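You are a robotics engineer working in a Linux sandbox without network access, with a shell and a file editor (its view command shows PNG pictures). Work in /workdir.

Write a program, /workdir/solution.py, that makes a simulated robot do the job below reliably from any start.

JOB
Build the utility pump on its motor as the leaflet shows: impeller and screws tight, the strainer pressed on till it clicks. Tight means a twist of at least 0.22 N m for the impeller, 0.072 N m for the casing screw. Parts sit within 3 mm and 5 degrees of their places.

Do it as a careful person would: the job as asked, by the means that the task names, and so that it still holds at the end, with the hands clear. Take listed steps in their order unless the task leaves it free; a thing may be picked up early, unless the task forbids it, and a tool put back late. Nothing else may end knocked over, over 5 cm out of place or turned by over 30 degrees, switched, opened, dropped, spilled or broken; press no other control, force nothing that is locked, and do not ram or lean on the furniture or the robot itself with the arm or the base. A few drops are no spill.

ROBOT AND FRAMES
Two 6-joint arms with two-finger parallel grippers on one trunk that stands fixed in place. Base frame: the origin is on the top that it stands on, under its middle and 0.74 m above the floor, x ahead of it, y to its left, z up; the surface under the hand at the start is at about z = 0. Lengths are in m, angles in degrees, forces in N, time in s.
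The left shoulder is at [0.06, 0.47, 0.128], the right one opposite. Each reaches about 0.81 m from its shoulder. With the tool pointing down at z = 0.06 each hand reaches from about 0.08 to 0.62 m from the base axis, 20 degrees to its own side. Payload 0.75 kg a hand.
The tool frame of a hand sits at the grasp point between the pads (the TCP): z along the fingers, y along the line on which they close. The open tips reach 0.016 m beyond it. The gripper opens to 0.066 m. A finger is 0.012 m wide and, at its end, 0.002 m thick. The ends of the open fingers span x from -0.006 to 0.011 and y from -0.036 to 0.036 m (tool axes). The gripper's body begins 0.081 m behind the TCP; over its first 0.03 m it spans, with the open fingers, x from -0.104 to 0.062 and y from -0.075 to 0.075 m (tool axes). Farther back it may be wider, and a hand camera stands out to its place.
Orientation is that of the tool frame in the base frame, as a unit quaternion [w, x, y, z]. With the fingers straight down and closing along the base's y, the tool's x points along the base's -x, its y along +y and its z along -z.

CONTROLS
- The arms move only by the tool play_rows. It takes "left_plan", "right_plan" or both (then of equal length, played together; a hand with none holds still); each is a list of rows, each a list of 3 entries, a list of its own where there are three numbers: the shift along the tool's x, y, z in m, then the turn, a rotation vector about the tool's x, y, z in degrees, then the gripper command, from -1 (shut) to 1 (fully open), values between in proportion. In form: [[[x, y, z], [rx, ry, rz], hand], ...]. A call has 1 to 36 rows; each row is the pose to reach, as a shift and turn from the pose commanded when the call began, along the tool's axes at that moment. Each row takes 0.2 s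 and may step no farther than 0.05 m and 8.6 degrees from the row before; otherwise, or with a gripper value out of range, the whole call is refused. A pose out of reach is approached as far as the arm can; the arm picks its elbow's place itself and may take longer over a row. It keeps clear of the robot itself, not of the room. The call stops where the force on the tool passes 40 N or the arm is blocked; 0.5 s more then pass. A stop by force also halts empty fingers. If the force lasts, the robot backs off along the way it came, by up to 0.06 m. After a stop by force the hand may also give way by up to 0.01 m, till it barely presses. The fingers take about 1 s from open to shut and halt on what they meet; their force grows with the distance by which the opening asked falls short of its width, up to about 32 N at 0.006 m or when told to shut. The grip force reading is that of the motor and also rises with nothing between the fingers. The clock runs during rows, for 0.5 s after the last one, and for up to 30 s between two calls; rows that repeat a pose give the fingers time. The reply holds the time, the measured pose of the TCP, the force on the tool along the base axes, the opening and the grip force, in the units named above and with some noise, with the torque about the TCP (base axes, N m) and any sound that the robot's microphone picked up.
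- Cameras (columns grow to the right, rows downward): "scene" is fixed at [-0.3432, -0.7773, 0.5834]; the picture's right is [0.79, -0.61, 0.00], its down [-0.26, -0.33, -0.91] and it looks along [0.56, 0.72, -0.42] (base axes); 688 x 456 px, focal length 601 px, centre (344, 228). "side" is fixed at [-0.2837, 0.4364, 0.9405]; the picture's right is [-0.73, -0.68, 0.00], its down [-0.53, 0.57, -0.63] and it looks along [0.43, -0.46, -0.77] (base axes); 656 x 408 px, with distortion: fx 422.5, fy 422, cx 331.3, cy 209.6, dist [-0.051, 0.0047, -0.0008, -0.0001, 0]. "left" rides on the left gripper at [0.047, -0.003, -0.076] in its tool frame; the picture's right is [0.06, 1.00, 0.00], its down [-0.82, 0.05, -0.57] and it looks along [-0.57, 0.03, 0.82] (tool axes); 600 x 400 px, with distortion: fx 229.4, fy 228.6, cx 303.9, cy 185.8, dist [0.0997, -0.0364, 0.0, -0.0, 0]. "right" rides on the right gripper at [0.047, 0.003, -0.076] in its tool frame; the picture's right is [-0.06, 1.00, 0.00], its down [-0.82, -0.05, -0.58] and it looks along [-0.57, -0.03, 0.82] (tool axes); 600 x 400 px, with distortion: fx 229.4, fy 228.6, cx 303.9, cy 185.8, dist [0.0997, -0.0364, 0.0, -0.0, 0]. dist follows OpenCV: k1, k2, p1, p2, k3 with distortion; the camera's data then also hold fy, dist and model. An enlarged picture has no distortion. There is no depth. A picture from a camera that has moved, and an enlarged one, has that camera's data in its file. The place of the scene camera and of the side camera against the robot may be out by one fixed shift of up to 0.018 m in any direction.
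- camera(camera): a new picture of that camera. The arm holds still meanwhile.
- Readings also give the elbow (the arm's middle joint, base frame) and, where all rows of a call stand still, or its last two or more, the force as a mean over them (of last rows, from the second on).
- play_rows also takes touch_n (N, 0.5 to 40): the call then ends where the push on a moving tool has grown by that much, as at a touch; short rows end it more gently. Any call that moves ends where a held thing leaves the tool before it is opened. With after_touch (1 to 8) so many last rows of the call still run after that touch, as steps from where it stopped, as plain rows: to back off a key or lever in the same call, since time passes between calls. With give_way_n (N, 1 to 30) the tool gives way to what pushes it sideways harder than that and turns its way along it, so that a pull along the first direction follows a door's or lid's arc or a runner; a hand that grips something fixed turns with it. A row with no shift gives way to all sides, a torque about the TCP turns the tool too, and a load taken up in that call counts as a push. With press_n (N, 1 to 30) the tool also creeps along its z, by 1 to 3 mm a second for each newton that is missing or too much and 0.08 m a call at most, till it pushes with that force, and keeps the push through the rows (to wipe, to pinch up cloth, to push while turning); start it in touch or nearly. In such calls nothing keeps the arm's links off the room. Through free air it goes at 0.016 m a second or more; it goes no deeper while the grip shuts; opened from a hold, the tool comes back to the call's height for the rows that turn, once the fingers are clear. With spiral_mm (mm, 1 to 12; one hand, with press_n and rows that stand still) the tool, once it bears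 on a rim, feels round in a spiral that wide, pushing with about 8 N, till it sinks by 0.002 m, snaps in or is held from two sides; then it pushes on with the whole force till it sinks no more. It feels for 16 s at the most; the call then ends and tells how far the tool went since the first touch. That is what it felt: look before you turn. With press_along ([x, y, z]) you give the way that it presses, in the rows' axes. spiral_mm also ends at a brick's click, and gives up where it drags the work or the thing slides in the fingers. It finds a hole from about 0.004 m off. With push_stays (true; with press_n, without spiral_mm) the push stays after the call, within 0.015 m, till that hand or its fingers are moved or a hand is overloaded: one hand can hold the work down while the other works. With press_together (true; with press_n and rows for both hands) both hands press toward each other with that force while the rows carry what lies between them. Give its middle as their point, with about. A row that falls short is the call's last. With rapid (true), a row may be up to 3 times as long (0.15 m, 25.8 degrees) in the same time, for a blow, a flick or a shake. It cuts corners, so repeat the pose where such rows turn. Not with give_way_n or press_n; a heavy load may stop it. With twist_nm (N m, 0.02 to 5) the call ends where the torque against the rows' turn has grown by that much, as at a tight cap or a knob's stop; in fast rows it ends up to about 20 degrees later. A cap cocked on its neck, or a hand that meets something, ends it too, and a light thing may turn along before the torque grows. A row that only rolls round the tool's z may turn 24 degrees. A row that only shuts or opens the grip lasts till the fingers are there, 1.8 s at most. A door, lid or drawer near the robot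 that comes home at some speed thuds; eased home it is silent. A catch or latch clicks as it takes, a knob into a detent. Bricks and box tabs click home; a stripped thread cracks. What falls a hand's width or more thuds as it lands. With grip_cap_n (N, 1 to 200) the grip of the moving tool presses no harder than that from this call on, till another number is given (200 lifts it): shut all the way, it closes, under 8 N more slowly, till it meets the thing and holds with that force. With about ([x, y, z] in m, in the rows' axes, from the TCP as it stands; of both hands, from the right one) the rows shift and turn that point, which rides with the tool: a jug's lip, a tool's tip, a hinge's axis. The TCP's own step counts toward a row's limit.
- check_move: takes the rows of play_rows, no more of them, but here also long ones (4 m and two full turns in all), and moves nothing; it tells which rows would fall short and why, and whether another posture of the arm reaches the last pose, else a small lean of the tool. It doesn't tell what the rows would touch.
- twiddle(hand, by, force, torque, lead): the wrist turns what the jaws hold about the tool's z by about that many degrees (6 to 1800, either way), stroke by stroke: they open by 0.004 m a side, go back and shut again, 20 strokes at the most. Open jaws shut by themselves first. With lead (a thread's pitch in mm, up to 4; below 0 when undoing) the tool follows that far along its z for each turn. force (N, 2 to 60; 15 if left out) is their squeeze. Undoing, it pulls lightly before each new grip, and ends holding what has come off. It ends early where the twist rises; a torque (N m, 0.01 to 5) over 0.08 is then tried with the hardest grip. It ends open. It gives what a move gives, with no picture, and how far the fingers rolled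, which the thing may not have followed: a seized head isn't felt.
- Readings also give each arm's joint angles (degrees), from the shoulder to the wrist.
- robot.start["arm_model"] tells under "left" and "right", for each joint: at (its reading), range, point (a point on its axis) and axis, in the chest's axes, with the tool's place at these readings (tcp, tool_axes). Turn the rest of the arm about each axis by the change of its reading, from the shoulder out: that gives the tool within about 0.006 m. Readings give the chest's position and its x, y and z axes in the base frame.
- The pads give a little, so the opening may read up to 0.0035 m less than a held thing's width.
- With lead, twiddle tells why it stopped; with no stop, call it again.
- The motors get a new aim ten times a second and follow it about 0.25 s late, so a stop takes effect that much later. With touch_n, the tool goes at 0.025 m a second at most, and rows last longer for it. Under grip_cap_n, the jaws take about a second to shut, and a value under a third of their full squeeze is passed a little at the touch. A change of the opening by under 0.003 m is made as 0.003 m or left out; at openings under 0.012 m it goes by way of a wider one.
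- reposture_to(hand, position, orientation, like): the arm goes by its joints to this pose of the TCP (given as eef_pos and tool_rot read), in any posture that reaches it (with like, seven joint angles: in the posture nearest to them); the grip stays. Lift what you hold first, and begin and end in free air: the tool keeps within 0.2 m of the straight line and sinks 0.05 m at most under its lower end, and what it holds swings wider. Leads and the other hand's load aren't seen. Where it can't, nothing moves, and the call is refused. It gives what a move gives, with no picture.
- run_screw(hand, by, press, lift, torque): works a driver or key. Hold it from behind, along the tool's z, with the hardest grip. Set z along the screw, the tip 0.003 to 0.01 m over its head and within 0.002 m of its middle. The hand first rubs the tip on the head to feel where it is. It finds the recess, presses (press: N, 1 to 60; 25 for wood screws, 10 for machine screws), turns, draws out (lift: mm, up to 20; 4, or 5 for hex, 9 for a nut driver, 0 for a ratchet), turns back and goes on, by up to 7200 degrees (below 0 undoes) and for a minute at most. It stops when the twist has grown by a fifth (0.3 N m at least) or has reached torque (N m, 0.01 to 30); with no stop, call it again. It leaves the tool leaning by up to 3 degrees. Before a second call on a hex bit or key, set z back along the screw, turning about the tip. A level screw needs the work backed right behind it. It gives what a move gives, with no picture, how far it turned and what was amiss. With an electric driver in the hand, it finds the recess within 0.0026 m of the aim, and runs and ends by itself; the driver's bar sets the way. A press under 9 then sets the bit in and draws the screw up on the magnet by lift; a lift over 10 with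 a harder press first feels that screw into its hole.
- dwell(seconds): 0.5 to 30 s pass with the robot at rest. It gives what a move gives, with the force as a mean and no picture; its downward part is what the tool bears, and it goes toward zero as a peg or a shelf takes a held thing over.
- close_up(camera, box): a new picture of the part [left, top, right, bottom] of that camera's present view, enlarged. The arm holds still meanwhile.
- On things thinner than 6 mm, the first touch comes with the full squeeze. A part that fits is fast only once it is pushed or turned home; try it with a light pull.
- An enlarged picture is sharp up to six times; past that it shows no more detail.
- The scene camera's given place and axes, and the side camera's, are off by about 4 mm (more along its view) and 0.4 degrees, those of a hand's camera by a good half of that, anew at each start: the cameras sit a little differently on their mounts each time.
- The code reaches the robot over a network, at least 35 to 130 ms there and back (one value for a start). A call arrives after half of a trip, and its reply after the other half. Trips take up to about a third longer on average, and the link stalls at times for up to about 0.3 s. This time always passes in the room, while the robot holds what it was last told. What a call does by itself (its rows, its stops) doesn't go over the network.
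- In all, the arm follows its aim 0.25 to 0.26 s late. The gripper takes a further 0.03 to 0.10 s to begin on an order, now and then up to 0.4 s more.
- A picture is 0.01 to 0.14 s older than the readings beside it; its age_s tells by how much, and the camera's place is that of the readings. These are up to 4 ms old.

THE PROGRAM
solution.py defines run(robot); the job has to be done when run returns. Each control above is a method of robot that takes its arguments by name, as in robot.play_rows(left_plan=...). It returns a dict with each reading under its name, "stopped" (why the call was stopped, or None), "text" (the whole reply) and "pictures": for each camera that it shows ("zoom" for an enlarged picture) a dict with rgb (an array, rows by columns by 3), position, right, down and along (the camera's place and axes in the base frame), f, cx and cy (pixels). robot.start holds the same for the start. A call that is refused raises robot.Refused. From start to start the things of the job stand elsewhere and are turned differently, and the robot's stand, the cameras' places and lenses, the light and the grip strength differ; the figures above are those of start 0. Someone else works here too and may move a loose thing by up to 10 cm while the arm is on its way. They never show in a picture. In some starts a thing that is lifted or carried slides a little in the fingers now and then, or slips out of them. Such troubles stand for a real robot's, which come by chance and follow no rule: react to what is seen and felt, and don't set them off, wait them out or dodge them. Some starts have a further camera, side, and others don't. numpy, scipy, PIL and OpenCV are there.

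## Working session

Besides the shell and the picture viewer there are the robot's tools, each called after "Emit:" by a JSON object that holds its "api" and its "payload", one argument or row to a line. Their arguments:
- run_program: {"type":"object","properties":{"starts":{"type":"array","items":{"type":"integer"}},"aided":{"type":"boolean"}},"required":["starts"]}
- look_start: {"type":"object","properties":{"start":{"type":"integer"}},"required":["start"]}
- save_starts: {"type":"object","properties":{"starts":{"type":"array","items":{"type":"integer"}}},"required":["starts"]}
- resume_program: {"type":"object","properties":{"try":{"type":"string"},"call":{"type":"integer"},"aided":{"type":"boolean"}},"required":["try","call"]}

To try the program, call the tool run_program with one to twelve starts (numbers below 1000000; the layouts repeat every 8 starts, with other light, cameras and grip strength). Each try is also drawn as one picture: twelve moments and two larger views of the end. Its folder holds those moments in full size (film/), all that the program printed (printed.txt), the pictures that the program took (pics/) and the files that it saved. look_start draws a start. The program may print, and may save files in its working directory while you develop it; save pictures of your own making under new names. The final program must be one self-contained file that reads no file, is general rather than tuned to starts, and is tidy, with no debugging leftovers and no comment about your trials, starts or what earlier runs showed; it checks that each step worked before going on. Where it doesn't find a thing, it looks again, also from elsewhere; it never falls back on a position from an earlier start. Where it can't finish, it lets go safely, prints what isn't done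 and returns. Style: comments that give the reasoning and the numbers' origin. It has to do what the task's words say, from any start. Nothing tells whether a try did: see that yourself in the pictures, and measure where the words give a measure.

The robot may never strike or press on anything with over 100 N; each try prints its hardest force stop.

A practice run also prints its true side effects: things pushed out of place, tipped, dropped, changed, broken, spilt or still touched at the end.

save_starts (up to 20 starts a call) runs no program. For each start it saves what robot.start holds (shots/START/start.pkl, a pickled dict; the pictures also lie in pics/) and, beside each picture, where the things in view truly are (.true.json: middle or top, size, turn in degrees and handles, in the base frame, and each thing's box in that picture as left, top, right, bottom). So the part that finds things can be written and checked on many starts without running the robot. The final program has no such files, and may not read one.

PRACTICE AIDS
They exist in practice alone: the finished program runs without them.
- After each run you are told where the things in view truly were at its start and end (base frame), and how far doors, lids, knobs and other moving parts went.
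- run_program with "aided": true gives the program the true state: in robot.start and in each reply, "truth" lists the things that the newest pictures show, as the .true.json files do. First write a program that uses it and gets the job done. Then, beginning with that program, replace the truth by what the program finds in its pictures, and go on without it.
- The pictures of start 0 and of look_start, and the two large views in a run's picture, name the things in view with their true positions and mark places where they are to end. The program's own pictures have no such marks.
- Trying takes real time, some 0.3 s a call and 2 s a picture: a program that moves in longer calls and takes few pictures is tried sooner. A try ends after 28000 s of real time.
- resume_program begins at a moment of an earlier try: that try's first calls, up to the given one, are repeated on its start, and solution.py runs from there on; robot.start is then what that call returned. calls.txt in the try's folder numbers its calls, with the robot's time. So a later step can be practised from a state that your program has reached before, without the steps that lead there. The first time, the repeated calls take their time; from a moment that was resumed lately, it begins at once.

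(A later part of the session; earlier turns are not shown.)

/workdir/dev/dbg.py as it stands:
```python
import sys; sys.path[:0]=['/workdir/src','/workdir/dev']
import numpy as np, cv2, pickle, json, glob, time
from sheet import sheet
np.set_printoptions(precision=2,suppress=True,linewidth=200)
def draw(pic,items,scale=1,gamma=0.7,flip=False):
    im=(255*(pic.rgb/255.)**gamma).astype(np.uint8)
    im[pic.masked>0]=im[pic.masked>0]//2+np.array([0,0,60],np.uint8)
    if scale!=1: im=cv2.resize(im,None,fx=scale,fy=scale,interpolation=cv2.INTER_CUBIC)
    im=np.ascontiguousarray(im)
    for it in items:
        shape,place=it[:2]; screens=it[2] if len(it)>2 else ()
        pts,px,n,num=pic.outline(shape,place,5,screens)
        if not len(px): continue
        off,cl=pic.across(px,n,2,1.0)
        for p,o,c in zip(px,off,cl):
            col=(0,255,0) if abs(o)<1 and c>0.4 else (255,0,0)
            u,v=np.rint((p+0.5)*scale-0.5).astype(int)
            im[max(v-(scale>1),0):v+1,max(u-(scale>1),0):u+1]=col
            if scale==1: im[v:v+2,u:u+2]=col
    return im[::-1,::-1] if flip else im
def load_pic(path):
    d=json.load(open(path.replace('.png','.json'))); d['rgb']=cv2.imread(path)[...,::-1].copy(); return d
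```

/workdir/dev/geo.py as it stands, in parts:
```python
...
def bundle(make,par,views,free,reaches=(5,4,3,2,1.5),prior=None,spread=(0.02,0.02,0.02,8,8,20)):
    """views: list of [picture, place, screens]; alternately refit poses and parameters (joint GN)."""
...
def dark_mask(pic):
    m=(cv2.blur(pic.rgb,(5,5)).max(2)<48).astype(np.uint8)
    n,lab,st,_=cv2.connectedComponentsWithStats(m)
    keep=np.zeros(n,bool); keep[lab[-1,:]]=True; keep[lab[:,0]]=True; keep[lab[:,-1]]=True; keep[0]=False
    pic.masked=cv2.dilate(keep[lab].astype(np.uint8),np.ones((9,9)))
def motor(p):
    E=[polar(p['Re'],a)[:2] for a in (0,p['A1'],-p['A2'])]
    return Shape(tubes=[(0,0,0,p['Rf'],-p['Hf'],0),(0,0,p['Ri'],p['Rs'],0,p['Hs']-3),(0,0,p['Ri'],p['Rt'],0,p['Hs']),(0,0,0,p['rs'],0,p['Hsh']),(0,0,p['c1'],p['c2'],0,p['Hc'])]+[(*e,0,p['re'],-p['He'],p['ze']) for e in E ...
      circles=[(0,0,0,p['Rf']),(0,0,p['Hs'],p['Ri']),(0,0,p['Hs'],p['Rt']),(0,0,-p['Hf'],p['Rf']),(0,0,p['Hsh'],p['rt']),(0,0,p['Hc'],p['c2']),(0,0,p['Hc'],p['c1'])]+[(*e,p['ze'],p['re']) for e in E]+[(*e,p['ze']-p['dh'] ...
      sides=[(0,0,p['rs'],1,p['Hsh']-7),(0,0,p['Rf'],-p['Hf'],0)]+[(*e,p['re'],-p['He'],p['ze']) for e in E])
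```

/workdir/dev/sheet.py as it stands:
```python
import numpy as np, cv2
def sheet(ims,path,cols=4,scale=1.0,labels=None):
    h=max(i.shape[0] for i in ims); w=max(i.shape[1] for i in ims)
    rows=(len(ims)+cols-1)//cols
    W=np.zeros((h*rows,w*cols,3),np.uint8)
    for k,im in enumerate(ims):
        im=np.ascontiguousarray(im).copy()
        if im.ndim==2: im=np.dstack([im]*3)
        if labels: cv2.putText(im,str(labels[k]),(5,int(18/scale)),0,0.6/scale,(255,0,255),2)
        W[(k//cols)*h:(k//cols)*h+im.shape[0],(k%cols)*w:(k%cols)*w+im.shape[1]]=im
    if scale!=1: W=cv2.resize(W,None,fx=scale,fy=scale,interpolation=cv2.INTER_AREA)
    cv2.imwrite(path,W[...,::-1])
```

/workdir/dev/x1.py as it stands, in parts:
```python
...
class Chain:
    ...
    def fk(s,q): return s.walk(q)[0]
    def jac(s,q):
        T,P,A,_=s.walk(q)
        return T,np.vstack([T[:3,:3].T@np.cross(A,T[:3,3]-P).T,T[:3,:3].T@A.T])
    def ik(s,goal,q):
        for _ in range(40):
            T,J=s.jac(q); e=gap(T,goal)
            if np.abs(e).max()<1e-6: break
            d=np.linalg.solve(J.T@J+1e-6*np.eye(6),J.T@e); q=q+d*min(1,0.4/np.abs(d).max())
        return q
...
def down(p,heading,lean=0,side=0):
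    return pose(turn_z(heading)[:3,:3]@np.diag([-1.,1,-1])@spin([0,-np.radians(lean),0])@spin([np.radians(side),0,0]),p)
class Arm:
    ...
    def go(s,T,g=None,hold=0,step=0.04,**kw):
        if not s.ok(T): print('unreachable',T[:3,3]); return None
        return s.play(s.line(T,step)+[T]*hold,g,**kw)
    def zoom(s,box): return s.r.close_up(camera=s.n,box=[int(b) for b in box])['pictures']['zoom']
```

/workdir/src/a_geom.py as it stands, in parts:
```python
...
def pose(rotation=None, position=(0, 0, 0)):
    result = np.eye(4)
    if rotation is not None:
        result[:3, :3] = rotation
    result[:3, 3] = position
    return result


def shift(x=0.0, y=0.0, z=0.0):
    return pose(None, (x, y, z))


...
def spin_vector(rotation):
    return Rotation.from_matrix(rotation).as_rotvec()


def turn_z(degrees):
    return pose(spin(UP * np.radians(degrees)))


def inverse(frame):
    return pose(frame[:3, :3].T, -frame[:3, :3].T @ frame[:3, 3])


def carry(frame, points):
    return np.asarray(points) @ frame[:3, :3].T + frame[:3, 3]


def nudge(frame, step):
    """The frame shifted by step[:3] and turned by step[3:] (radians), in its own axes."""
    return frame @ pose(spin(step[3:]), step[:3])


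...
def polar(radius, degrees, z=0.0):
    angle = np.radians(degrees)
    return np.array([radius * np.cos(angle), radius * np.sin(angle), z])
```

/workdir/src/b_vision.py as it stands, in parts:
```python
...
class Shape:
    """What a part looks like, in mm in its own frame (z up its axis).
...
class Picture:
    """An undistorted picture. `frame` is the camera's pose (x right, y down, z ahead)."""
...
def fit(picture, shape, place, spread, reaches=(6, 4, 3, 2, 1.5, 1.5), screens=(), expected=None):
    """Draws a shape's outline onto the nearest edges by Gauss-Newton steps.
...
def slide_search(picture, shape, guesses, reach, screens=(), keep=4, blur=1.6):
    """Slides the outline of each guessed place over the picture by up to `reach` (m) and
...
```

Emit:
{"api": "run_program", "payload": {
  "starts": [7],
  "aided": true
}}

```text
start 7: the program ran to its end; ended at 185 s after 104 calls; force stops 0; side effects: none; picture: runs/008_start7/film.png
truly, at the start (base frame, m): seal seat middle [0.036, 0.229, 0.005], turned -107.0 degrees; shaft seal middle [-0.038, 0.166, 0.006], turned -94.0 degrees; casing gasket middle [0.231, 0.377, 0.016], turned -128.0 degrees; volute casing middle [0.281, -0.207, 0.025], turned -89.0 degrees; impeller middle [0.257, 0.225, 0.006], turned -76.0 degrees; casing screw middle [0.017, -0.115, 0.029], turned -76.0 degrees; casing screw middle [0.027, -0.154, 0.029], turned -76.0 degrees; casing screw middle [0.037, -0.193, 0.029], turned -76.0 degrees; inlet strainer middle [0.228, -0.396, 0.012], turned -61.0 degrees; leaflet middle [0.476, 0.14, 0.133], turned -79.0 degrees; gasket rest middle [0.231, 0.377, 0.007], turned -128.0 degrees; stubby screwdriver middle [0.05, -0.284, 0.054], turned 83.0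 degrees; driver holder middle [0.052, -0.287, 0.018], turned -87.0 degrees
truly, at the end (base frame, m): seal seat middle [0.036, 0.229, 0.005], turned -107.0 degrees; shaft seal middle [-0.038, 0.166, 0.006], turned -94.0 degrees; casing gasket middle [0.231, 0.377, 0.016], turned -128.0 degrees; volute casing middle [0.281, -0.207, 0.025], turned -89.0 degrees; impeller middle [0.257, 0.225, 0.006], turned -76.0 degrees; casing screw middle [0.017, -0.115, 0.029], turned -76.0 degrees; casing screw middle [0.027, -0.154, 0.029], turned -76.0 degrees; casing screw middle [0.037, -0.193, 0.029], turned -76.0 degrees; inlet strainer middle [0.228, -0.396, 0.012], turned -61.0 degrees; screw holder middle [0.027, -0.154, 0.012], turned -76.0 degrees; leaflet middle [0.476, 0.14, 0.133], turned -79.0 degrees; stubby screwdriver middle [0.05, -0.284, 0.054], turned 83.0 degrees; driver holder middle [0.052, -0.287, 0.018], turned -87.0 degrees; gasket rest middle [0.231, 0.377, 0.007], turned -128.0 degrees
axis 0
0 [-2.6 -2.6 -1.8 -1.7 -1.  -1.  -0.2 -0.1 -0.1  0.   0.9  1.   1.1  1.7  1.8  1.9  2.   2.5  3.   3.9]
1 [1.3 1.2 1.  0.9 1.2 1.2 0.8 0.9 0.8 0.7 1.1 1.2 1.1 1.1 1.  0.8 0.8 0.6 0.6 0.4]
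2 [-3.6 -3.5 -2.5 -2.4 -2.2 -2.2 -2.2 -2.1 -2.  -1.9 -1.8 -1.8 -1.7 -2.5 -2.4 -2.3 -2.3 -2.3 -2.4 -2.2]
3 [76.3 76.2 76.2 76.1 76.  76.  75.9 75.9 75.9 75.9 75.8 75.8 75.8 75.7 75.7 75.7 75.7 75.7 75.6 75.5]
4 [19.1 19.1 19.1 19.1 19.2 19.2 19.2 19.2 19.2 19.2 19.2 19.2 19.2 19.3 19.3 19.3 19.4 19.5 19.5 19.5]
5 [72.  72.  71.7 71.7 71.7 71.7 71.7 71.6 71.6 71.6 71.6 71.5 71.5 71.5 71.4 71.4 71.4 71.2 71.2 71.2]
7 [89.6 89.6 89.7 89.7 89.7 89.7 89.7 89.8 89.8 89.8 89.8 89.8 89.8 89.8 89.8 89.8 89.8 89.9 89.9 89.8]
axis 2
0 [3.1 3.1 3.1 2.9 2.9 2.9 2.9 2.9 2.9 2.9 2.9 2.9 2.9 2.9 2.8 2.8 2.8 2.7 2.7 2.5]
1 [1.8 1.7 1.7 2.1 2.  1.9 1.8 1.7 2.2 2.1 2.  2.  1.5 1.4 1.3 1.3 1.2 1.5 1.4 2.1]
2 [-5.2 -5.  -4.9 -4.  -3.9 -3.7 -3.6 -3.5 -2.4 -2.3 -2.1 -2.  -0.4 -0.3 -0.2 -0.2 -0.1  0.   0.1  0.3]
3 [75.5 75.5 75.5 75.6 75.6 75.6 75.6 75.6 75.6 75.6 75.6 75.6 75.6 75.6 75.6 75.6 75.6 75.6 75.6 75.6]
4 [19.5 19.5 19.5 19.5 19.5 19.5 19.5 19.5 19.5 19.5 19.5 19.5 19.5 19.5 19.5 19.5 19.5 19.5 19.5 19.5]
5 [71.7 71.7 71.7 71.5 71.5 71.5 71.4 71.4 71.3 71.2 71.2 71.2 70.8 70.8 70.8 70.7 70.7 70.7 70.7 70.7]
7 [89.7 89.7 89.8 90.  90.  90.  90.  90.  90.2 90.3 90.3 90.3 90.6 90.6 90.6 90.6 90.6 90.7 90.7 90.9]
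axis 1
0 [1.7 1.7 1.5 1.6 1.6 1.6 1.6 1.5 1.6 1.4 1.3 1.2 1.2 1.2 1.3 1.3 0.9 0.9 0.9 0.9]
1 [-2.  -1.9 -0.7 -0.6 -0.6 -0.5 -0.4  0.3  0.2  0.4  0.9  0.8  0.9  1.2  1.7  1.8  3.1  3.2  3.3  3.4]
2 [-6.8 -6.8 -6.  -6.  -5.9 -5.9 -5.9 -6.1 -6.6 -6.6 -6.7 -7.4 -7.4 -7.5 -6.7 -6.7 -6.4 -6.3 -6.3 -6.3]
3 [75.8 75.8 75.8 75.8 75.8 75.8 75.8 75.8 75.8 75.8 75.8 75.8 75.8 75.8 75.8 75.8 75.8 75.8 75.8 75.8]
4 [20.4 20.4 20.1 20.  20.  20.  20.  19.9 19.9 19.8 19.7 19.7 19.7 19.6 19.5 19.4 19.2 19.2 19.2 19.2]
5 [70.7 70.7 71.  71.1 71.1 71.1 71.1 71.3 71.5 71.6 71.7 71.9 71.9 72.  72.1 72.1 72.4 72.4 72.5 72.5]
7 [90.  90.  90.  90.  90.  90.  90.  89.9 89.7 89.7 89.6 89.5 89.5 89.5 89.4 89.4 89.4 89.4 89.4 89.4]
slow6 0 tcp mean [ 2.43  0.22 -4.45] sd [0.95 0.48 0.66]
slow6 1 tcp mean [ 1.98  0.92 -3.85] sd [0.4  0.83 0.59]
fast16 0 tcp mean [ 2.2   0.7  -3.93] sd [0.63 0.75 1.04]
fast16 1 tcp mean [ 2.3   0.86 -3.53] sd [1.12 0.96 1.21]
fast8 0 tcp mean [ 2.1   0.22 -5.07] sd [1.09 0.74 0.68]
fast8 1 tcp mean [ 2.4   0.65 -4.5 ] sd [0.65 0.41 0.42]
```

```bash
cd /workdir; cat runs/008_start7/printed.txt | cut -c1-300
```

```text
axis 0
0 [-2.6 -2.6 -1.8 -1.7 -1.  -1.  -0.2 -0.1 -0.1  0.   0.9  1.   1.1  1.7  1.8  1.9  2.   2.5  3.   3.9]
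1 [1.3 1.2 1.  0.9 1.2 1.2 0.8 0.9 0.8 0.7 1.1 1.2 1.1 1.1 1.  0.8 0.8 0.6 0.6 0.4]
2 [-3.6 -3.5 -2.5 -2.4 -2.2 -2.2 -2.2 -2.1 -2.  -1.9 -1.8 -1.8 -1.7 -2.5 -2.4 -2.3 -2.3 -2.3 -2.4 -2.2]
3 [76.3 76.2 76.2 76.1 76.  76.  75.9 75.9 75.9 75.9 75.8 75.8 75.8 75.7 75.7 75.7 75.7 75.7 75.6 75.5]
4 [19.1 19.1 19.1 19.1 19.2 19.2 19.2 19.2 19.2 19.2 19.2 19.2 19.2 19.3 19.3 19.3 19.4 19.5 19.5 19.5]
5 [72.  72.  71.7 71.7 71.7 71.7 71.7 71.6 71.6 71.6 71.6 71.5 71.5 71.5 71.4 71.4 71.4 71.2 71.2 71.2]
7 [89.6 89.6 89.7 89.7 89.7 89.7 89.7 89.8 89.8 89.8 89.8 89.8 89.8 89.8 89.8 89.8 89.8 89.9 89.9 89.8]
axis 2
0 [3.1 3.1 3.1 2.9 2.9 2.9 2.9 2.9 2.9 2.9 2.9 2.9 2.9 2.9 2.8 2.8 2.8 2.7 2.7 2.5]
1 [1.8 1.7 1.7 2.1 2.  1.9 1.8 1.7 2.2 2.1 2.  2.  1.5 1.4 1.3 1.3 1.2 1.5 1.4 2.1]
2 [-5.2 -5.  -4.9 -4.  -3.9 -3.7 -3.6 -3.5 -2.4 -2.3 -2.1 -2.  -0.4 -0.3 -0.2 -0.2 -0.1  0.   0.1  0.3]
3 [75.5 75.5 75.5 75.6 75.6 75.6 75.6 75.6 75.6 75.6 75.6 75.6 75.6 75.6 75.6 75.6 75.6 75.6 75.6 75.6]
4 [19.5 19.5 19.5 19.5 19.5 19.5 19.5 19.5 19.5 19.5 19.5 19.5 19.5 19.5 19.5 19.5 19.5 19.5 19.5 19.5]
5 [71.7 71.7 71.7 71.5 71.5 71.5 71.4 71.4 71.3 71.2 71.2 71.2 70.8 70.8 70.8 70.7 70.7 70.7 70.7 70.7]
7 [89.7 89.7 89.8 90.  90.  90.  90.  90.  90.2 90.3 90.3 90.3 90.6 90.6 90.6 90.6 90.6 90.7 90.7 90.9]
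axis 1
0 [1.7 1.7 1.5 1.6 1.6 1.6 1.6 1.5 1.6 1.4 1.3 1.2 1.2 1.2 1.3 1.3 0.9 0.9 0.9 0.9]
1 [-2.  -1.9 -0.7 -0.6 -0.6 -0.5 -0.4  0.3  0.2  0.4  0.9  0.8  0.9  1.2  1.7  1.8  3.1  3.2  3.3  3.4]
2 [-6.8 -6.8 -6.  -6.  -5.9 -5.9 -5.9 -6.1 -6.6 -6.6 -6.7 -7.4 -7.4 -7.5 -6.7 -6.7 -6.4 -6.3 -6.3 -6.3]
3 [75.8 75.8 75.8 75.8 75.8 75.8 75.8 75.8 75.8 75.8 75.8 75.8 75.8 75.8 75.8 75.8 75.8 75.8 75.8 75.8]
4 [20.4 20.4 20.1 20.  20.  20.  20.  19.9 19.9 19.8 19.7 19.7 19.7 19.6 19.5 19.4 19.2 19.2 19.2 19.2]
5 [70.7 70.7 71.  71.1 71.1 71.1 71.1 71.3 71.5 71.6 71.7 71.9 71.9 72.  72.1 72.1 72.4 72.4 72.5 72.5]
7 [90.  90.  90.  90.  90.  90.  90.  89.9 89.7 89.7 89.6 89.5 89.5 89.5 89.4 89.4 89.4 89.4 89.4 89.4]
slow6 0 tcp mean [ 2.43  0.22 -4.45] sd [0.95 0.48 0.66]
slow6 1 tcp mean [ 1.98  0.92 -3.85] sd [0.4  0.83 0.59]
fast16 0 tcp mean [ 2.2   0.7  -3.93] sd [0.63 0.75 1.04]
fast16 1 tcp mean [ 2.3   0.86 -3.53] sd [1.12 0.96 1.21]
fast8 0 tcp mean [ 2.1   0.22 -5.07] sd [1.09 0.74 0.68]
fast8 1 tcp mean [ 2.4   0.65 -4.5 ] sd [0.65 0.41 0.42]
```

```bash
cd /workdir
cat > solution.py <<'EOF'
import sys; sys.path[:0]=['/workdir/src','/workdir/dev']
from x1 import *
D=[]
CAM=np.array([0.047,0,-0.076])
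def look(target,dist,heading,lean,off=8):
    T=down([0,0,0],heading,lean); a=np.radians(35-off); along=T[:3,:3]@np.array([-np.sin(a),0,np.cos(a)])
    T[:3,3]=np.array(target)-along*dist-T[:3,:3]@CAM; return T
def snap(a,tag,target=None,size=None,box=None):
    if box is None:
        c=a.read@pose(np.array([[0,1,0],[-0.819,0,-0.574],[-0.574,0,0.819]]).T,CAM); p=carry(inverse(c),target)
        u,v=304+229*p[:2]/p[2]; w=max(50,size/p[2]*229/2+25); u=np.clip(u,w,600-w); v=np.clip(v,w/1.5,400-w/1.5); box=[u-w,v-w/1.5,u+w,v+w/1.5]
    D.append(dict(tag=tag,hand=a.n,q=a.q.copy(),qr=a.qr.copy(),read=a.read,w=a.w,zoom=a.zoom(box)))
def run(robot):
    T={t['name']:np.array(t['centre']) for t in robot.start['truth']}
    L=Arm(robot,'left'); R=Arm(robot,'right')
    M=np.array([0.172,0.031,0.1])
    for a,s in ((L,1),(R,-1)):
        a.go(down([0.25,0.3*s,0.25],-60*s),hold=1)
        for g in (1,0.2,-0.4,-1):
            a.go(a.aim,g,hold=6); snap(a,'fingers',box=[0,0,600,400]); snap(a,'tips',box=[190,100,410,246])
        a.go(a.aim,1,hold=5)
        for d,h,l,off in [(0.3,-90,0,8),(0.3,-90,0,25),(0.28,-90,0,-5),(0.22,-60,0,8),(0.17,-60,0,12),(0.17,-90,20,12),(0.25,-90,20,8),(0.25,-130,0,8),(0.25,-180,0,8),(0.25,-20,0,8),(0.18,-90,-15,12)]:
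            if a.go(look(M,d,h*s,l,off),hold=1): snap(a,'motor',M,0.2)
        a.go(down([0.2,0.25*s,0.25],-60*s))
        if a is R: break
        for name,size,views in [('impeller',0.08,[(0.15,-60,0),(0.15,-60,-25),(0.15,-90,0),(0.15,-30,20)]),('casing gasket',0.14,[(0.18,-20,0),(0.18,-20,-25),(0.18,20,15)]),('seal seat',0.02,[(0.125,-90,0),(0.125,-90,-25),(0.125,-45,0),(0.125,-20,15)]),('shaft seal',0.02,[(0.125,-90,0),(0.125,-120,-20),(0.125,-135,0),(0.125,-160,15)])]:
            for d,h,l in views:
                if L.go(look(T[name],d,h,l),hold=1): snap(L,name,T[name],size)
            L.go(shift(z=0.12)@L.aim)
        L.go(down([0.25,0.35,0.3],-30))
    for d,h,l in [(0.3,0,0),(0.3,90,0),(0.3,150,0)]:
        if R.go(down([0.2,-0.27,0.28],h),-1,hold=4): snap(R,'survey',box=[0,0,600,400])
    for d,h,l in [(0.3,0,0),(0.3,-90,0),(0.3,-150,0)]:
        if L.go(down([0.2,0.27,0.28],h),-1,hold=4): snap(L,'survey',box=[0,0,600,400])
    pickle.dump((L.chain,R.chain,D),open('D.pkl','wb'))
EOF
```

```text
(no output)
```

Emit:
{"api": "run_program", "payload": {
  "starts": [7],
  "aided": true
}}

```text
start 7: the program ran to its end; ended at 138 s after 115 calls; force stops 0; side effects: none; picture: runs/009_start7/film.png
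truly, at the start (base frame, m): seal seat middle [0.036, 0.229, 0.005], turned -107.0 degrees; shaft seal middle [-0.038, 0.166, 0.006], turned -94.0 degrees; casing gasket middle [0.231, 0.377, 0.016], turned -128.0 degrees; volute casing middle [0.281, -0.207, 0.025], turned -89.0 degrees; impeller middle [0.257, 0.225, 0.006], turned -76.0 degrees; casing screw middle [0.017, -0.115, 0.029], turned -76.0 degrees; casing screw middle [0.027, -0.154, 0.029], turned -76.0 degrees; casing screw middle [0.037, -0.193, 0.029], turned -76.0 degrees; inlet strainer middle [0.228, -0.396, 0.012], turned -61.0 degrees; leaflet middle [0.476, 0.14, 0.133], turned -79.0 degrees; gasket rest middle [0.231, 0.377, 0.007], turned -128.0 degrees; stubby screwdriver middle [0.05, -0.284, 0.054], turned 83.0 degrees; driver holder middle [0.052, -0.287, 0.018], turned -87.0 degrees
truly, at the end (base frame, m): seal seat middle [0.036, 0.229, 0.005], turned -107.0 degrees; shaft seal middle [-0.038, 0.166, 0.006], turned -94.0 degrees; casing gasket middle [0.231, 0.377, 0.016], turned -128.0 degrees; volute casing middle [0.281, -0.207, 0.025], turned -89.0 degrees; impeller middle [0.279, 0.172, 0.006], turned -78.0 degrees; casing screw middle [0.017, -0.115, 0.029], turned -76.0 degrees; casing screw middle [0.027, -0.154, 0.029], turned -76.0 degrees; casing screw middle [0.037, -0.193, 0.029], turned -76.0 degrees; inlet strainer middle [0.228, -0.396, 0.012], turned -61.0 degrees; stubby screwdriver middle [0.05, -0.284, 0.054], turned 83.0 degrees; gasket rest middle [0.231, 0.377, 0.007], turned -128.0 degrees; driver holder middle [0.052, -0.287, 0.018], turned -87.0 degrees; screw holder middle [0.027, -0.154, 0.012], turned -76.0 degrees; leaflet middle [0.476, 0.14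, 0.133], turned -79.0 degrees
unreachable [0.17 0.03 0.32]
unreachable [0.24 0.03 0.25]
unreachable [0.17 0.03 0.19]
```

```bash
cd /workdir/dev; python3 -c "
from dbg import *
import x1
cl,cr,D=pickle.load(open('../runs/009_start7/D.pkl','rb'))
print([(i,d['tag'],d['w']) for i,d in enumerate(D) if d['tag'] in('tips',)],[i for i,d in enumerate(D) if d['tag']=='motor'])
I=[i for i,d in enumerate(D) if d['tag']!='motor' and not (d['hand']=='right' and d['tag'] in('fingers','tips'))]
sheet([(255*(D[i]['zoom']['rgb']/255.)**0.7).astype(np.uint8) for i in I],'../v/a.png',6,0.55,I)
"
```

```text
[(1, 'tips', 0.066), (3, 'tips', 0.04), (5, 'tips', 0.02), (7, 'tips', 0.0), (35, 'tips', 0.066), (37, 'tips', 0.04), (39, 'tips', 0.02), (41, 'tips', 0.0)] [8, 9, 10, 11, 12, 13, 14, 15, 16, 17, 18, 42, 43, 44, 45, 46, 47, 48, 49]
```

View /workdir/v/a.png

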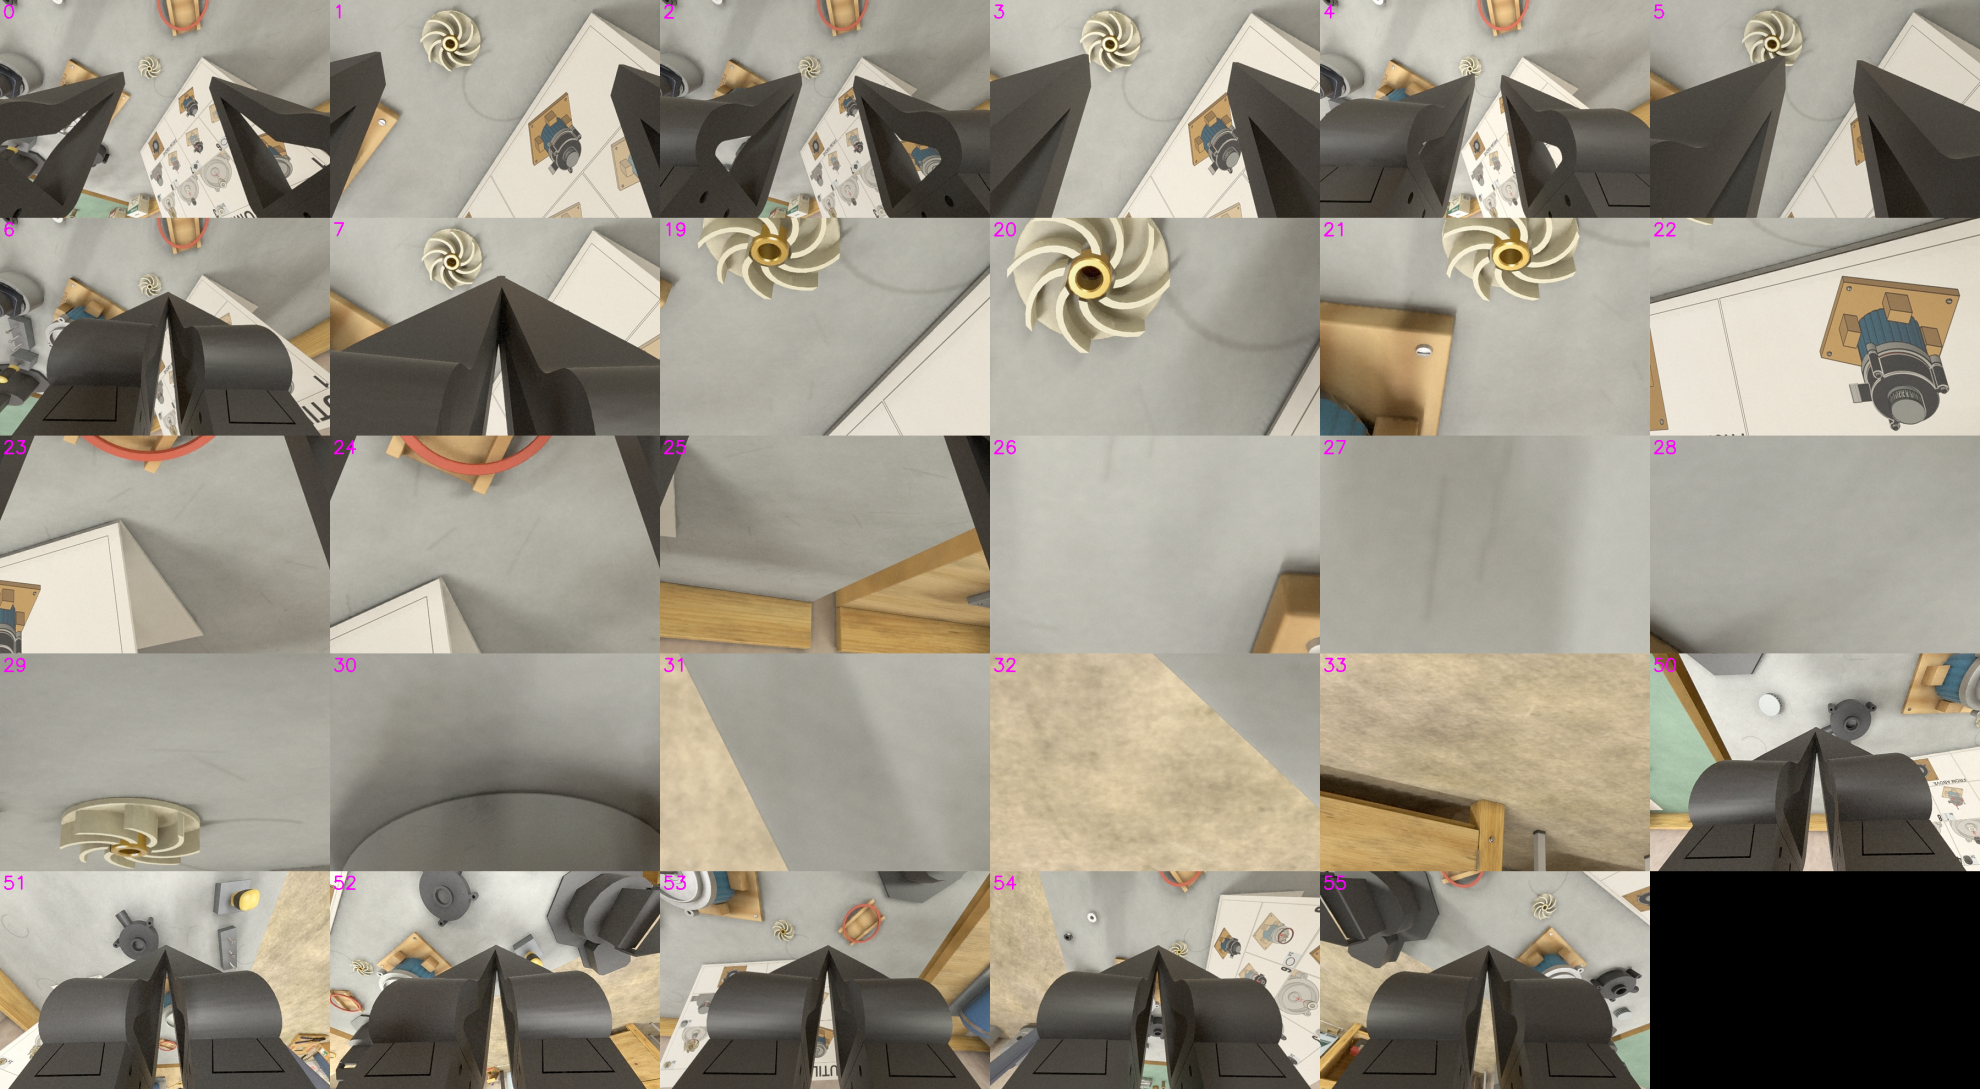

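```bash
cd /workdir; sed -i 's/u,v=304+229\*p\[:2\]\/p\[2\]/u,v=np.array([304,186])+229*p[:2]\/p[2]/' solution.py; python3 - <<'EOF'
s=open('/workdir/solution.py').read()
s=s.replace("            for d,h,l in views:\n","            for d,h,l in views:\n                T={t['name']:np.array(t['centre']) for t in L.last['truth']}\n")
s=s[:s.index("    for d,h,l in [(0.3,0,0)")]+"    pickle.dump((L.chain,R.chain,D),open('D.pkl','wb'))\n"
s=s.replace("for g in (1,0.2,-0.4,-1):","for g in (1,):")
open('/workdir/solution.py','w').write(s)
EOF
```

```text
(no output)
```

Emit:
{"api": "run_program", "payload": {
  "starts": [15],
  "aided": true
}}

```text
start 15: the program ran to its end; ended at 96 s after 85 calls; force stops 0; side effects: none; picture: runs/010_start15/film.png
truly, at the start (base frame, m): seal seat middle [0.036, 0.229, 0.005], turned -107.0 degrees; shaft seal middle [-0.038, 0.166, 0.006], turned -94.0 degrees; casing gasket middle [0.231, 0.377, 0.016], turned -128.0 degrees; volute casing middle [0.281, -0.207, 0.025], turned -89.0 degrees; impeller middle [0.257, 0.225, 0.006], turned -76.0 degrees; casing screw middle [0.017, -0.115, 0.029], turned -76.0 degrees; casing screw middle [0.037, -0.193, 0.029], turned -76.0 degrees; inlet strainer middle [0.228, -0.396, 0.012], turned -61.0 degrees; leaflet middle [0.476, 0.14, 0.133], turned -79.0 degrees; gasket rest middle [0.231, 0.377, 0.007], turned -128.0 degrees; stubby screwdriver middle [0.05, -0.284, 0.054], turned 83.0 degrees; driver holder middle [0.052, -0.287, 0.018], turned -87.0 degrees
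truly, at the end (base frame, m): seal seat middle [0.036, 0.229, 0.005], turned -107.0 degrees; shaft seal middle [-0.038, 0.166, 0.006], turned -94.0 degrees; casing gasket middle [0.231, 0.377, 0.016], turned -128.0 degrees; volute casing middle [0.281, -0.207, 0.025], turned -89.0 degrees; impeller middle [0.257, 0.225, 0.006], turned -76.0 degrees; casing screw middle [0.017, -0.115, 0.029], turned -76.0 degrees; casing screw middle [0.027, -0.154, 0.029], turned -76.0 degrees; casing screw middle [0.037, -0.193, 0.029], turned -76.0 degrees; inlet strainer middle [0.228, -0.396, 0.012], turned -61.0 degrees; stubby screwdriver middle [0.05, -0.284, 0.054], turned 83.0 degrees; driver holder middle [0.052, -0.287, 0.018], turned -87.0 degrees; gasket rest middle [0.231, 0.377, 0.007], turned -128.0 degrees; screw holder middle [0.027, -0.154, 0.012], turned -76.0 degrees; leaflet middle [0.476, 0.14, 0.133], turned -79.0 degrees
unreachable [0.17 0.03 0.32]
unreachable [0.24 0.03 0.25]
unreachable [0.17 0.03 0.19]
```

```bash
cd /workdir/dev; python3 -c "
from dbg import *
import x1
cl,cr,D=pickle.load(open('../runs/010_start15/D.pkl','rb'))
print([i for i,d in enumerate(D) if d['tag']=='motor'])
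I=[i for i,d in enumerate(D) if d['tag'] not in('motor','fingers')]
sheet([(255*(D[i]['zoom']['rgb']/255.)**0.7).astype(np.uint8) for i in I],'../v/a.png',6,0.55,I)
"
```

```text
[2, 3, 4, 5, 6, 7, 8, 9, 10, 11, 12, 30, 31, 32, 33, 34, 35, 36, 37]
```

View /workdir/v/a.png

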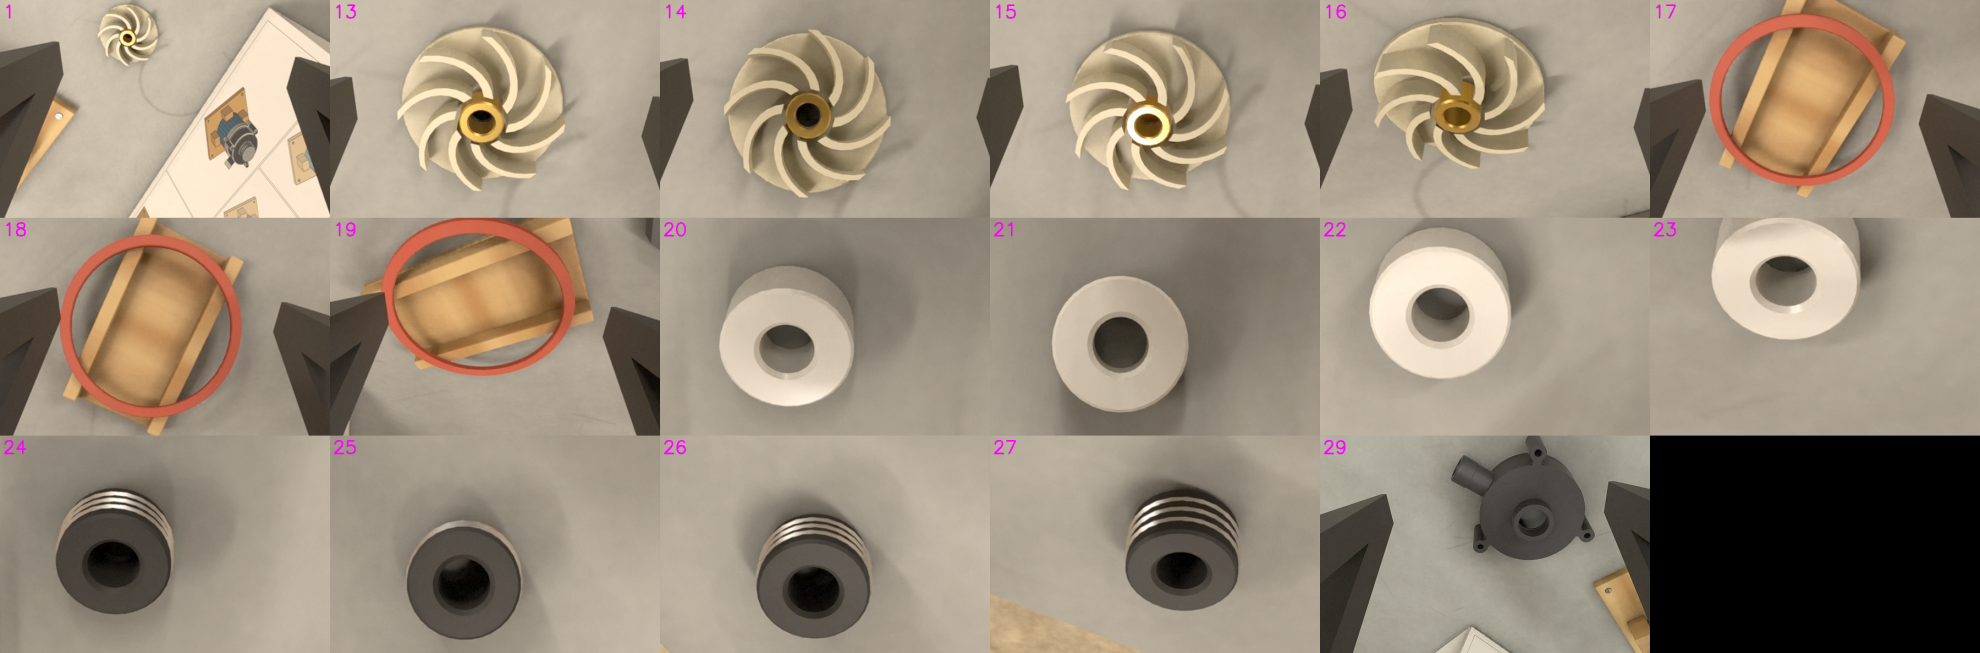

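```bash
cd /workdir/dev; cat >> geo.py <<'EOF'
def find(pic,sh,g,yaws=(-4,0,4),scales=(0.92,0.95,0.975,1,1.025,1.05,1.08),reach=0.03,spread=(0.01,0.01,0.01,5,5,8),keep=6,blur=2.5):
    gs=[]
    for yaw in yaws:
      for s in scales:
        h=g@turn_z(yaw); h[:3,3]*=s; gs.append(h)
    best=None
    for c in slide_search(pic,sh,gs,reach,blur=blur,keep=keep):
        f=fit(pic,sh,c,spread,(12,10,8,6,4,3,2,1.5,1.5))
        if best is None or f.score>best.score: best=f
    return best
EOF
cat > t5.py <<'EOF'
from geo import *
from x1 import *
P,_=pickle.load(open('mot_places.pkl','rb')); sh=motor(P)
cl,cr,D=pickle.load(open('/workdir/runs/010_start15/D.pkl','rb'))
out={}
for hand,chain in (('left',cl),('right',cr)):
    DD=[d for d in D if d['hand']==hand]
    for d in DD: d['pic']=Picture(d['zoom']); d['cam']=d['pic'].frame
    Ms=[inverse(d['read'])@d['cam'] for d in DD]
    M0=pose(Rotation.from_matrix([m[:3,:3] for m in Ms]).mean().as_matrix(),np.mean([m[:3,3] for m in Ms],0)); print(M0[:3,3]*1000)
    for d in DD: d['q']=chain.ik(d['cam']@inverse(M0),d['q'])
    DM=[d for d in DD if d['tag']=='motor']
    for d in DM:
        dark_mask(d['pic']); f=find(d['pic'],sh,inverse(d['cam'])@shift(0.172,0.031,0.1),yaws=(-8,-4,0,4,8)); d['place']=f.place; d['score']=f.score
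        w=d['cam']@f.place; print('%.2f'%f.score,w[:3,3]*1000,np.degrees(spin_vector(w[:3,:3])))
    DM=[d for d in DM if d['score']>0.4]
    def camof(x,d): return nudge(chain.fk(d['q']+x[:6]),x[6:12])@M0
    def res(x):
        Mo=shift(*x[12:15])@turn_z(x[15]); o=[]
        for d in DM:
            p=d['place'].copy(); p[:3,3]*=x[16]
            g=gap(Mo,camof(x,d)@p); o.append(np.r_[g[:3]*1000,np.degrees(g[3:])*2])
        return np.array(o)
    x0=np.r_[np.zeros(12),0.175,0.03,0.1,0,1]
    sig=np.r_[np.radians([1,2,2,4,4,4]),[0.003]*3,np.radians([0.3]*3)]
    r=least_squares(lambda x:np.r_[res(x).ravel()*3,x[:12]/sig],x0,loss='soft_l1'); x=r.x
    sd=np.sqrt(np.diag(np.linalg.inv(r.jac.T@r.jac)))
    print('off',np.degrees(x[:6]),'mount',x[6:9]*1000,np.degrees(x[9:12]),'motor',x[12:15]*1000,x[15],'scale %.4f +- %.4f'%(x[16],sd[16]))
    print('rms',res(x).std(0)*[1,1,1,.5,.5,.5])
    for i,d in enumerate(D):
        if d['hand']==hand: out[i]=camof(x,d)
pickle.dump(out,open('cams10.pkl','wb'))
EOF
time python3 t5.py
```

```text
[ 47.72  -2.6  -75.83]
0.66 [166.61  17.98  98.45] [-1.95 -1.21 -5.3 ]
0.70 [174.41  17.    95.99] [-1.98 -1.12 -5.32]
0.64 [162.7   20.02 100.  ] [-1.82 -1.33 -5.2 ]
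0.63 [167.98  19.6   97.81] [-1.53 -0.81 -5.33]
0.62 [170.41  22.46  97.28] [-1.38 -1.08 -5.17]
0.59 [172.78  23.86  99.98] [-1.69 -3.18 -4.55]
0.62 [170.2   21.92 101.62] [-1.71 -3.29 -4.5 ]
0.65 [170.57  22.33  97.32] [-1.88 -1.29 -5.37]
0.62 [173.95  22.65  95.6 ] [-1.68 -1.02 -5.32]
0.63 [167.68  16.05  96.91] [-1.06 -0.52 -5.08]
0.65 [170.8   22.12  94.55] [-2.    0.39 -5.2 ]
off [-0.   -0.17 -0.33  0.21  2.44  5.57] mount [-1.51 -1.56  0.86] [ 0.53  0.01 -0.02] motor [168.31  31.18 100.03] 0.3277931144183465 scale 0.9910 +- 0.0023
rms [0.34 0.12 0.25 0.23 0.07 0.1 ]
[ 47.2    2.49 -75.42]
0.61 [177.53  38.22  95.58] [ 0.35 -1.08 -0.91]
0.58 [176.93  38.65  96.2 ] [ 0.51 -1.3  -0.56]
0.55 [176.59  39.05  96.67] [ 0.5  -1.15 -0.81]
0.56 [175.09  38.78  95.85] [ 0.76 -1.09 -0.69]
0.52 [172.72  39.74  97.71] [ 0.53 -0.89 -0.19]
0.56 [174.32  39.77  98.03] [ 0.48 -0.94 -0.15]
0.58 [174.92  35.83  94.36] [ 0.08 -0.97 -0.44]
0.58 [178.11  38.1   96.58] [ 0.71 -0.94 -0.7 ]
off [-0.   -0.17  1.    1.15 -0.02 -0.93] mount [ 1.9  -2.08 -2.65] [ 0.16 -0.06 -0.01] motor [169.13  32.64  95.48] 0.42248259107284364 scale 0.9938 +- 0.0027
rms [0.29 0.09 0.16 0.13 0.12 0.16]
real	0m11.449s
user	0m11.211s
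sys	0m0.403s
```

```bash
cd /workdir/dev; cat >> geo.py <<'EOF'
def ring(p):
    return Shape(tubes=[(0,0,p['ri'],p['ro'],0,p['h']-p['dz']),(0,0,p['rc'],p['rt'],0,p['h'])],circles=[(0,0,p['h'],p['rt']),(0,0,p['h'],p['rc']),(0,0,p['h']-p['dz'],p['ri']),(0,0,p['zb'],p['ro'])],sides=[(0,0,p['ro'],1,p['h']-1)])
def gasket(p):
    return Shape(tubes=[(0,0,p['ri'],p['ro'],0,p['h'])],circles=[(0,0,z,r) for z in (0,p['h']) for r in (p['ri'],p['ro'])])
def impeller(p):
    return Shape(tubes=[(0,0,0,p['R'],0,p['t']),(0,0,p['ri'],p['rh'],0,p['h'])],circles=[(0,0,0,p['R']),(0,0,p['t'],p['R']),(0,0,p['h']-0.5,p['rh']),(0,0,p['h']-0.5,p['ri'])])
def strainer(p):
    return Shape(tubes=[(0,0,0,p['R'],0,p['z1']),(0,0,0,p['rt'],0,p['h'])],circles=[(0,0,0,p['R']),(0,0,p['h'],p['rt']),(0,0,p['z1'],p['R']),(0,0,p['z2'],p['R'])],sides=[(0,0,p['R'],0,p['z1'])])
def casing(p):
    E=[polar(p['Re'],a)[:2] for a in (0,125,-125)]
    return Shape(tubes=[(0,0,0,p['R'],0,p['H']),(0,0,p['ni'],p['no'],p['H'],p['Hn'])]+[(*e,0,p['re'],0,p['He']) for e in E],
      circles=[(0,0,p['H']-0.3,p['R']),(0,0,0,p['R']),(0,0,p['Hn'],p['ni']),(0,0,p['Hn'],p['no']),(0,0,p['H']+0.1,p['no'])]+[(*e,p['He'],p['re']) for e in E]+[(*e,p['He']+0.01,p['rh']) for e in E]+[(*e,0,p['re']) for e in E],
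      sides=[(0,0,p['R'],0,p['H']),(0,0,p['no'],p['H'],p['Hn'])]+[(*e,p['re'],0,p['He']) for e in E])
EOF
cat > t6.py <<'EOF'
from geo import *
from x1 import *
cl,cr,D=pickle.load(open('/workdir/runs/010_start15/D.pkl','rb')); C=pickle.load(open('cams10.pkl','rb'))
ims=[]
for I,make,P,free,W in [
 ([20,21,22,23],ring,dict(ro=11,rt=10.6,rc=5.3,ri=4.5,h=10,dz=0.8,zb=0.3),['rt','rc','ri','zb'],(0.036,0.229,0)),
 ([24,25,26,27],ring,dict(ro=9.5,rt=9.2,rc=5,ri=4.2,h=11,dz=0.8,zb=0.3),['rt','rc','ri','zb'],(-0.038,0.166,0)),
 ([13,14,15,16],impeller,dict(R=27.5,t=2,h=12,rh=7.5,ri=4),['t','h','rh','ri'],(0.257,0.225,0)),
 ([17,18,19],gasket,dict(ro=49,ri=44,h=4),['ri','h'],(0.231,0.377,0.014))]:
    V=[]
    for i in I:
        pic=Picture(D[i]['zoom']); f=find(pic,make(P),inverse(C[i])@shift(*W),yaws=(0,),spread=(0.01,0.01,0.01,.5,.5,.1)); V.append([pic,f.place])
    P=bundle(make,P,V,free,(8,6,5,4,3,3,2,2),spread=(0.01,0.01,0.01,.1,.1,.1))
    A=[];b=[]
    for i,v in zip(I,V):
        w=C[i]@v[1]; print(i,w[:3,3]*1000,np.degrees(spin_vector(w[:3,:3])))
        A.append(np.c_[np.eye(3),C[i][:3,3]-w[:3,3]]); b.append(C[i][:3,3])
        ims.append(draw(v[0],[(make(P),v[1])],flip=True))
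    x=np.linalg.lstsq(np.vstack(A),np.concatenate(b),rcond=None)[0]; print('pos',x[:3]*1000,'scale %.4f'%x[3])
D=pickle.load(open('/workdir/runs/005_start7/D.pkl','rb'))
for I,make,P,free,W in [
 ([35,36,37,38,39,40],casing,dict(R=50,H=38,Hn=50,ni=13,no=17,Re=60,re=6.5,He=38,rh=2.8),['R','H','Hn','ni','no','re','He','rh'],shift(0.285,-0.205,0)@turn_z(1)),
 ([41,42,43],strainer,dict(R=26,rt=25,h=24,z1=22,z2=7),['rt','h','z1','z2'],shift(0.228,-0.396,0))]:
    V=[]
    for i in I:
        pic=Picture(D[i]['zoom']); f=find(pic,make(P),inverse(pic.frame)@W,spread=(0.01,0.01,0.01,2,2,5),yaws=(-8,-4,0,4,8),reach=0.04); V.append([pic,f.place])
    P=bundle(make,P,V,free,(8,6,5,4,3,3,2,2),spread=(0.01,0.01,0.01,.5,.5,2))
    for i,v in zip(I,V):
        w=v[0].frame@v[1]; print(i,w[:3,3]*1000,np.degrees(spin_vector(w[:3,:3])))
        ims.append(draw(v[0],[(make(P),v[1])],flip=True,gamma=0.5))
sheet(ims,'../v/a.png',5,0.67)
EOF
time python3 t6.py
```

```text
rt=10.83(0.01) rc=5.34(0.01) ri=4.52(0.01) zb=0.55(0.04)
20 [ 30.89 231.44  -0.71] [ 2.32 -0.87 -1.09]
21 [ 29.96 231.38   1.2 ] [0.1  1.93 0.19]
22 [ 30.7  231.09  -0.96] [ 1.7   1.   -0.36]
23 [ 30.85 232.2   -0.79] [1.12 1.39 0.49]
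pos [ 30.6  231.53  -0.31] scale 1.0000
rt=9.39(0.01) rc=5.22(0.01) ri=4.38(0.01) zb=0.50(0.03)
24 [-43.45 167.29  -2.37] [ 1.75 -0.18 -1.25]
25 [-44.3 167.8  -2.1] [ 1.43  2.08 -0.49]
26 [-43.88 167.64  -2.67] [ 2.44 -1.26 -1.27]
27 [-44.14 167.2   -2.11] [ 1.52 -2.19 -1.35]
pos [-43.77 167.69  -1.69] scale 0.9948
t=1.71(0.04) h=11.54(0.06) rh=7.35(0.01) ri=4.21(0.02)
13 [249.73 227.03   4.7 ] [-0.28  0.1  -0.63]
14 [250.03 225.95   5.33] [ 0.09  0.24 -0.04]
15 [250.52 227.09   4.61] [-0.25  0.25 -0.81]
16 [249.54 227.78   4.01] [-0.18 -0.06 -0.19]
pos [250.43 226.34   2.65] scale 1.0149
ri=43.43(0.01) h=2.86(0.04)
17 [224.29 376.86  16.98] [-0.36 -0.04 -0.18]
18 [224.87 376.48  17.3 ] [-0.35  0.52  0.03]
19 [224.16 377.73  16.7 ] [-0.16 -0.37  0.77]
pos [224.57 377.04  16.66] scale 1.0021
R=49.96(0.02) H=35.60(0.06) Hn=49.31(0.06) ni=13.93(0.02) no=18.79(0.02) re=7.42(0.01) He=35.13(0.05) rh=2.84(0.03)
35 [ 275.69 -193.14    3.01] [-0.19 -1.17  0.66]
36 [ 277.18 -189.65    2.4 ] [ 0.18 -2.17  0.6 ]
37 [ 275.58 -192.66    4.43] [ 0.18 -1.31  0.54]
38 [ 274.34 -192.35    4.86] [ 0.21 -1.33  0.6 ]
39 [ 275.41 -192.92    1.95] [-0.6  -1.44  0.53]
40 [ 272.37 -195.16    2.41] [-0.27 -0.59  0.86]
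rt=25.08(0.01) h=23.68(0.05) z1=22.48(0.06) z2=6.99(0.05)
41 [ 230.56 -396.66    4.44] [-0.37 -0.82  1.63]
42 [ 236.8  -400.61    1.57] [ -6.59 -17.53   7.44]
43 [ 232.17 -401.08    3.65] [-0.93 -0.78 -1.66]
real	0m10.479s
user	0m10.227s
sys	0m0.315s
```

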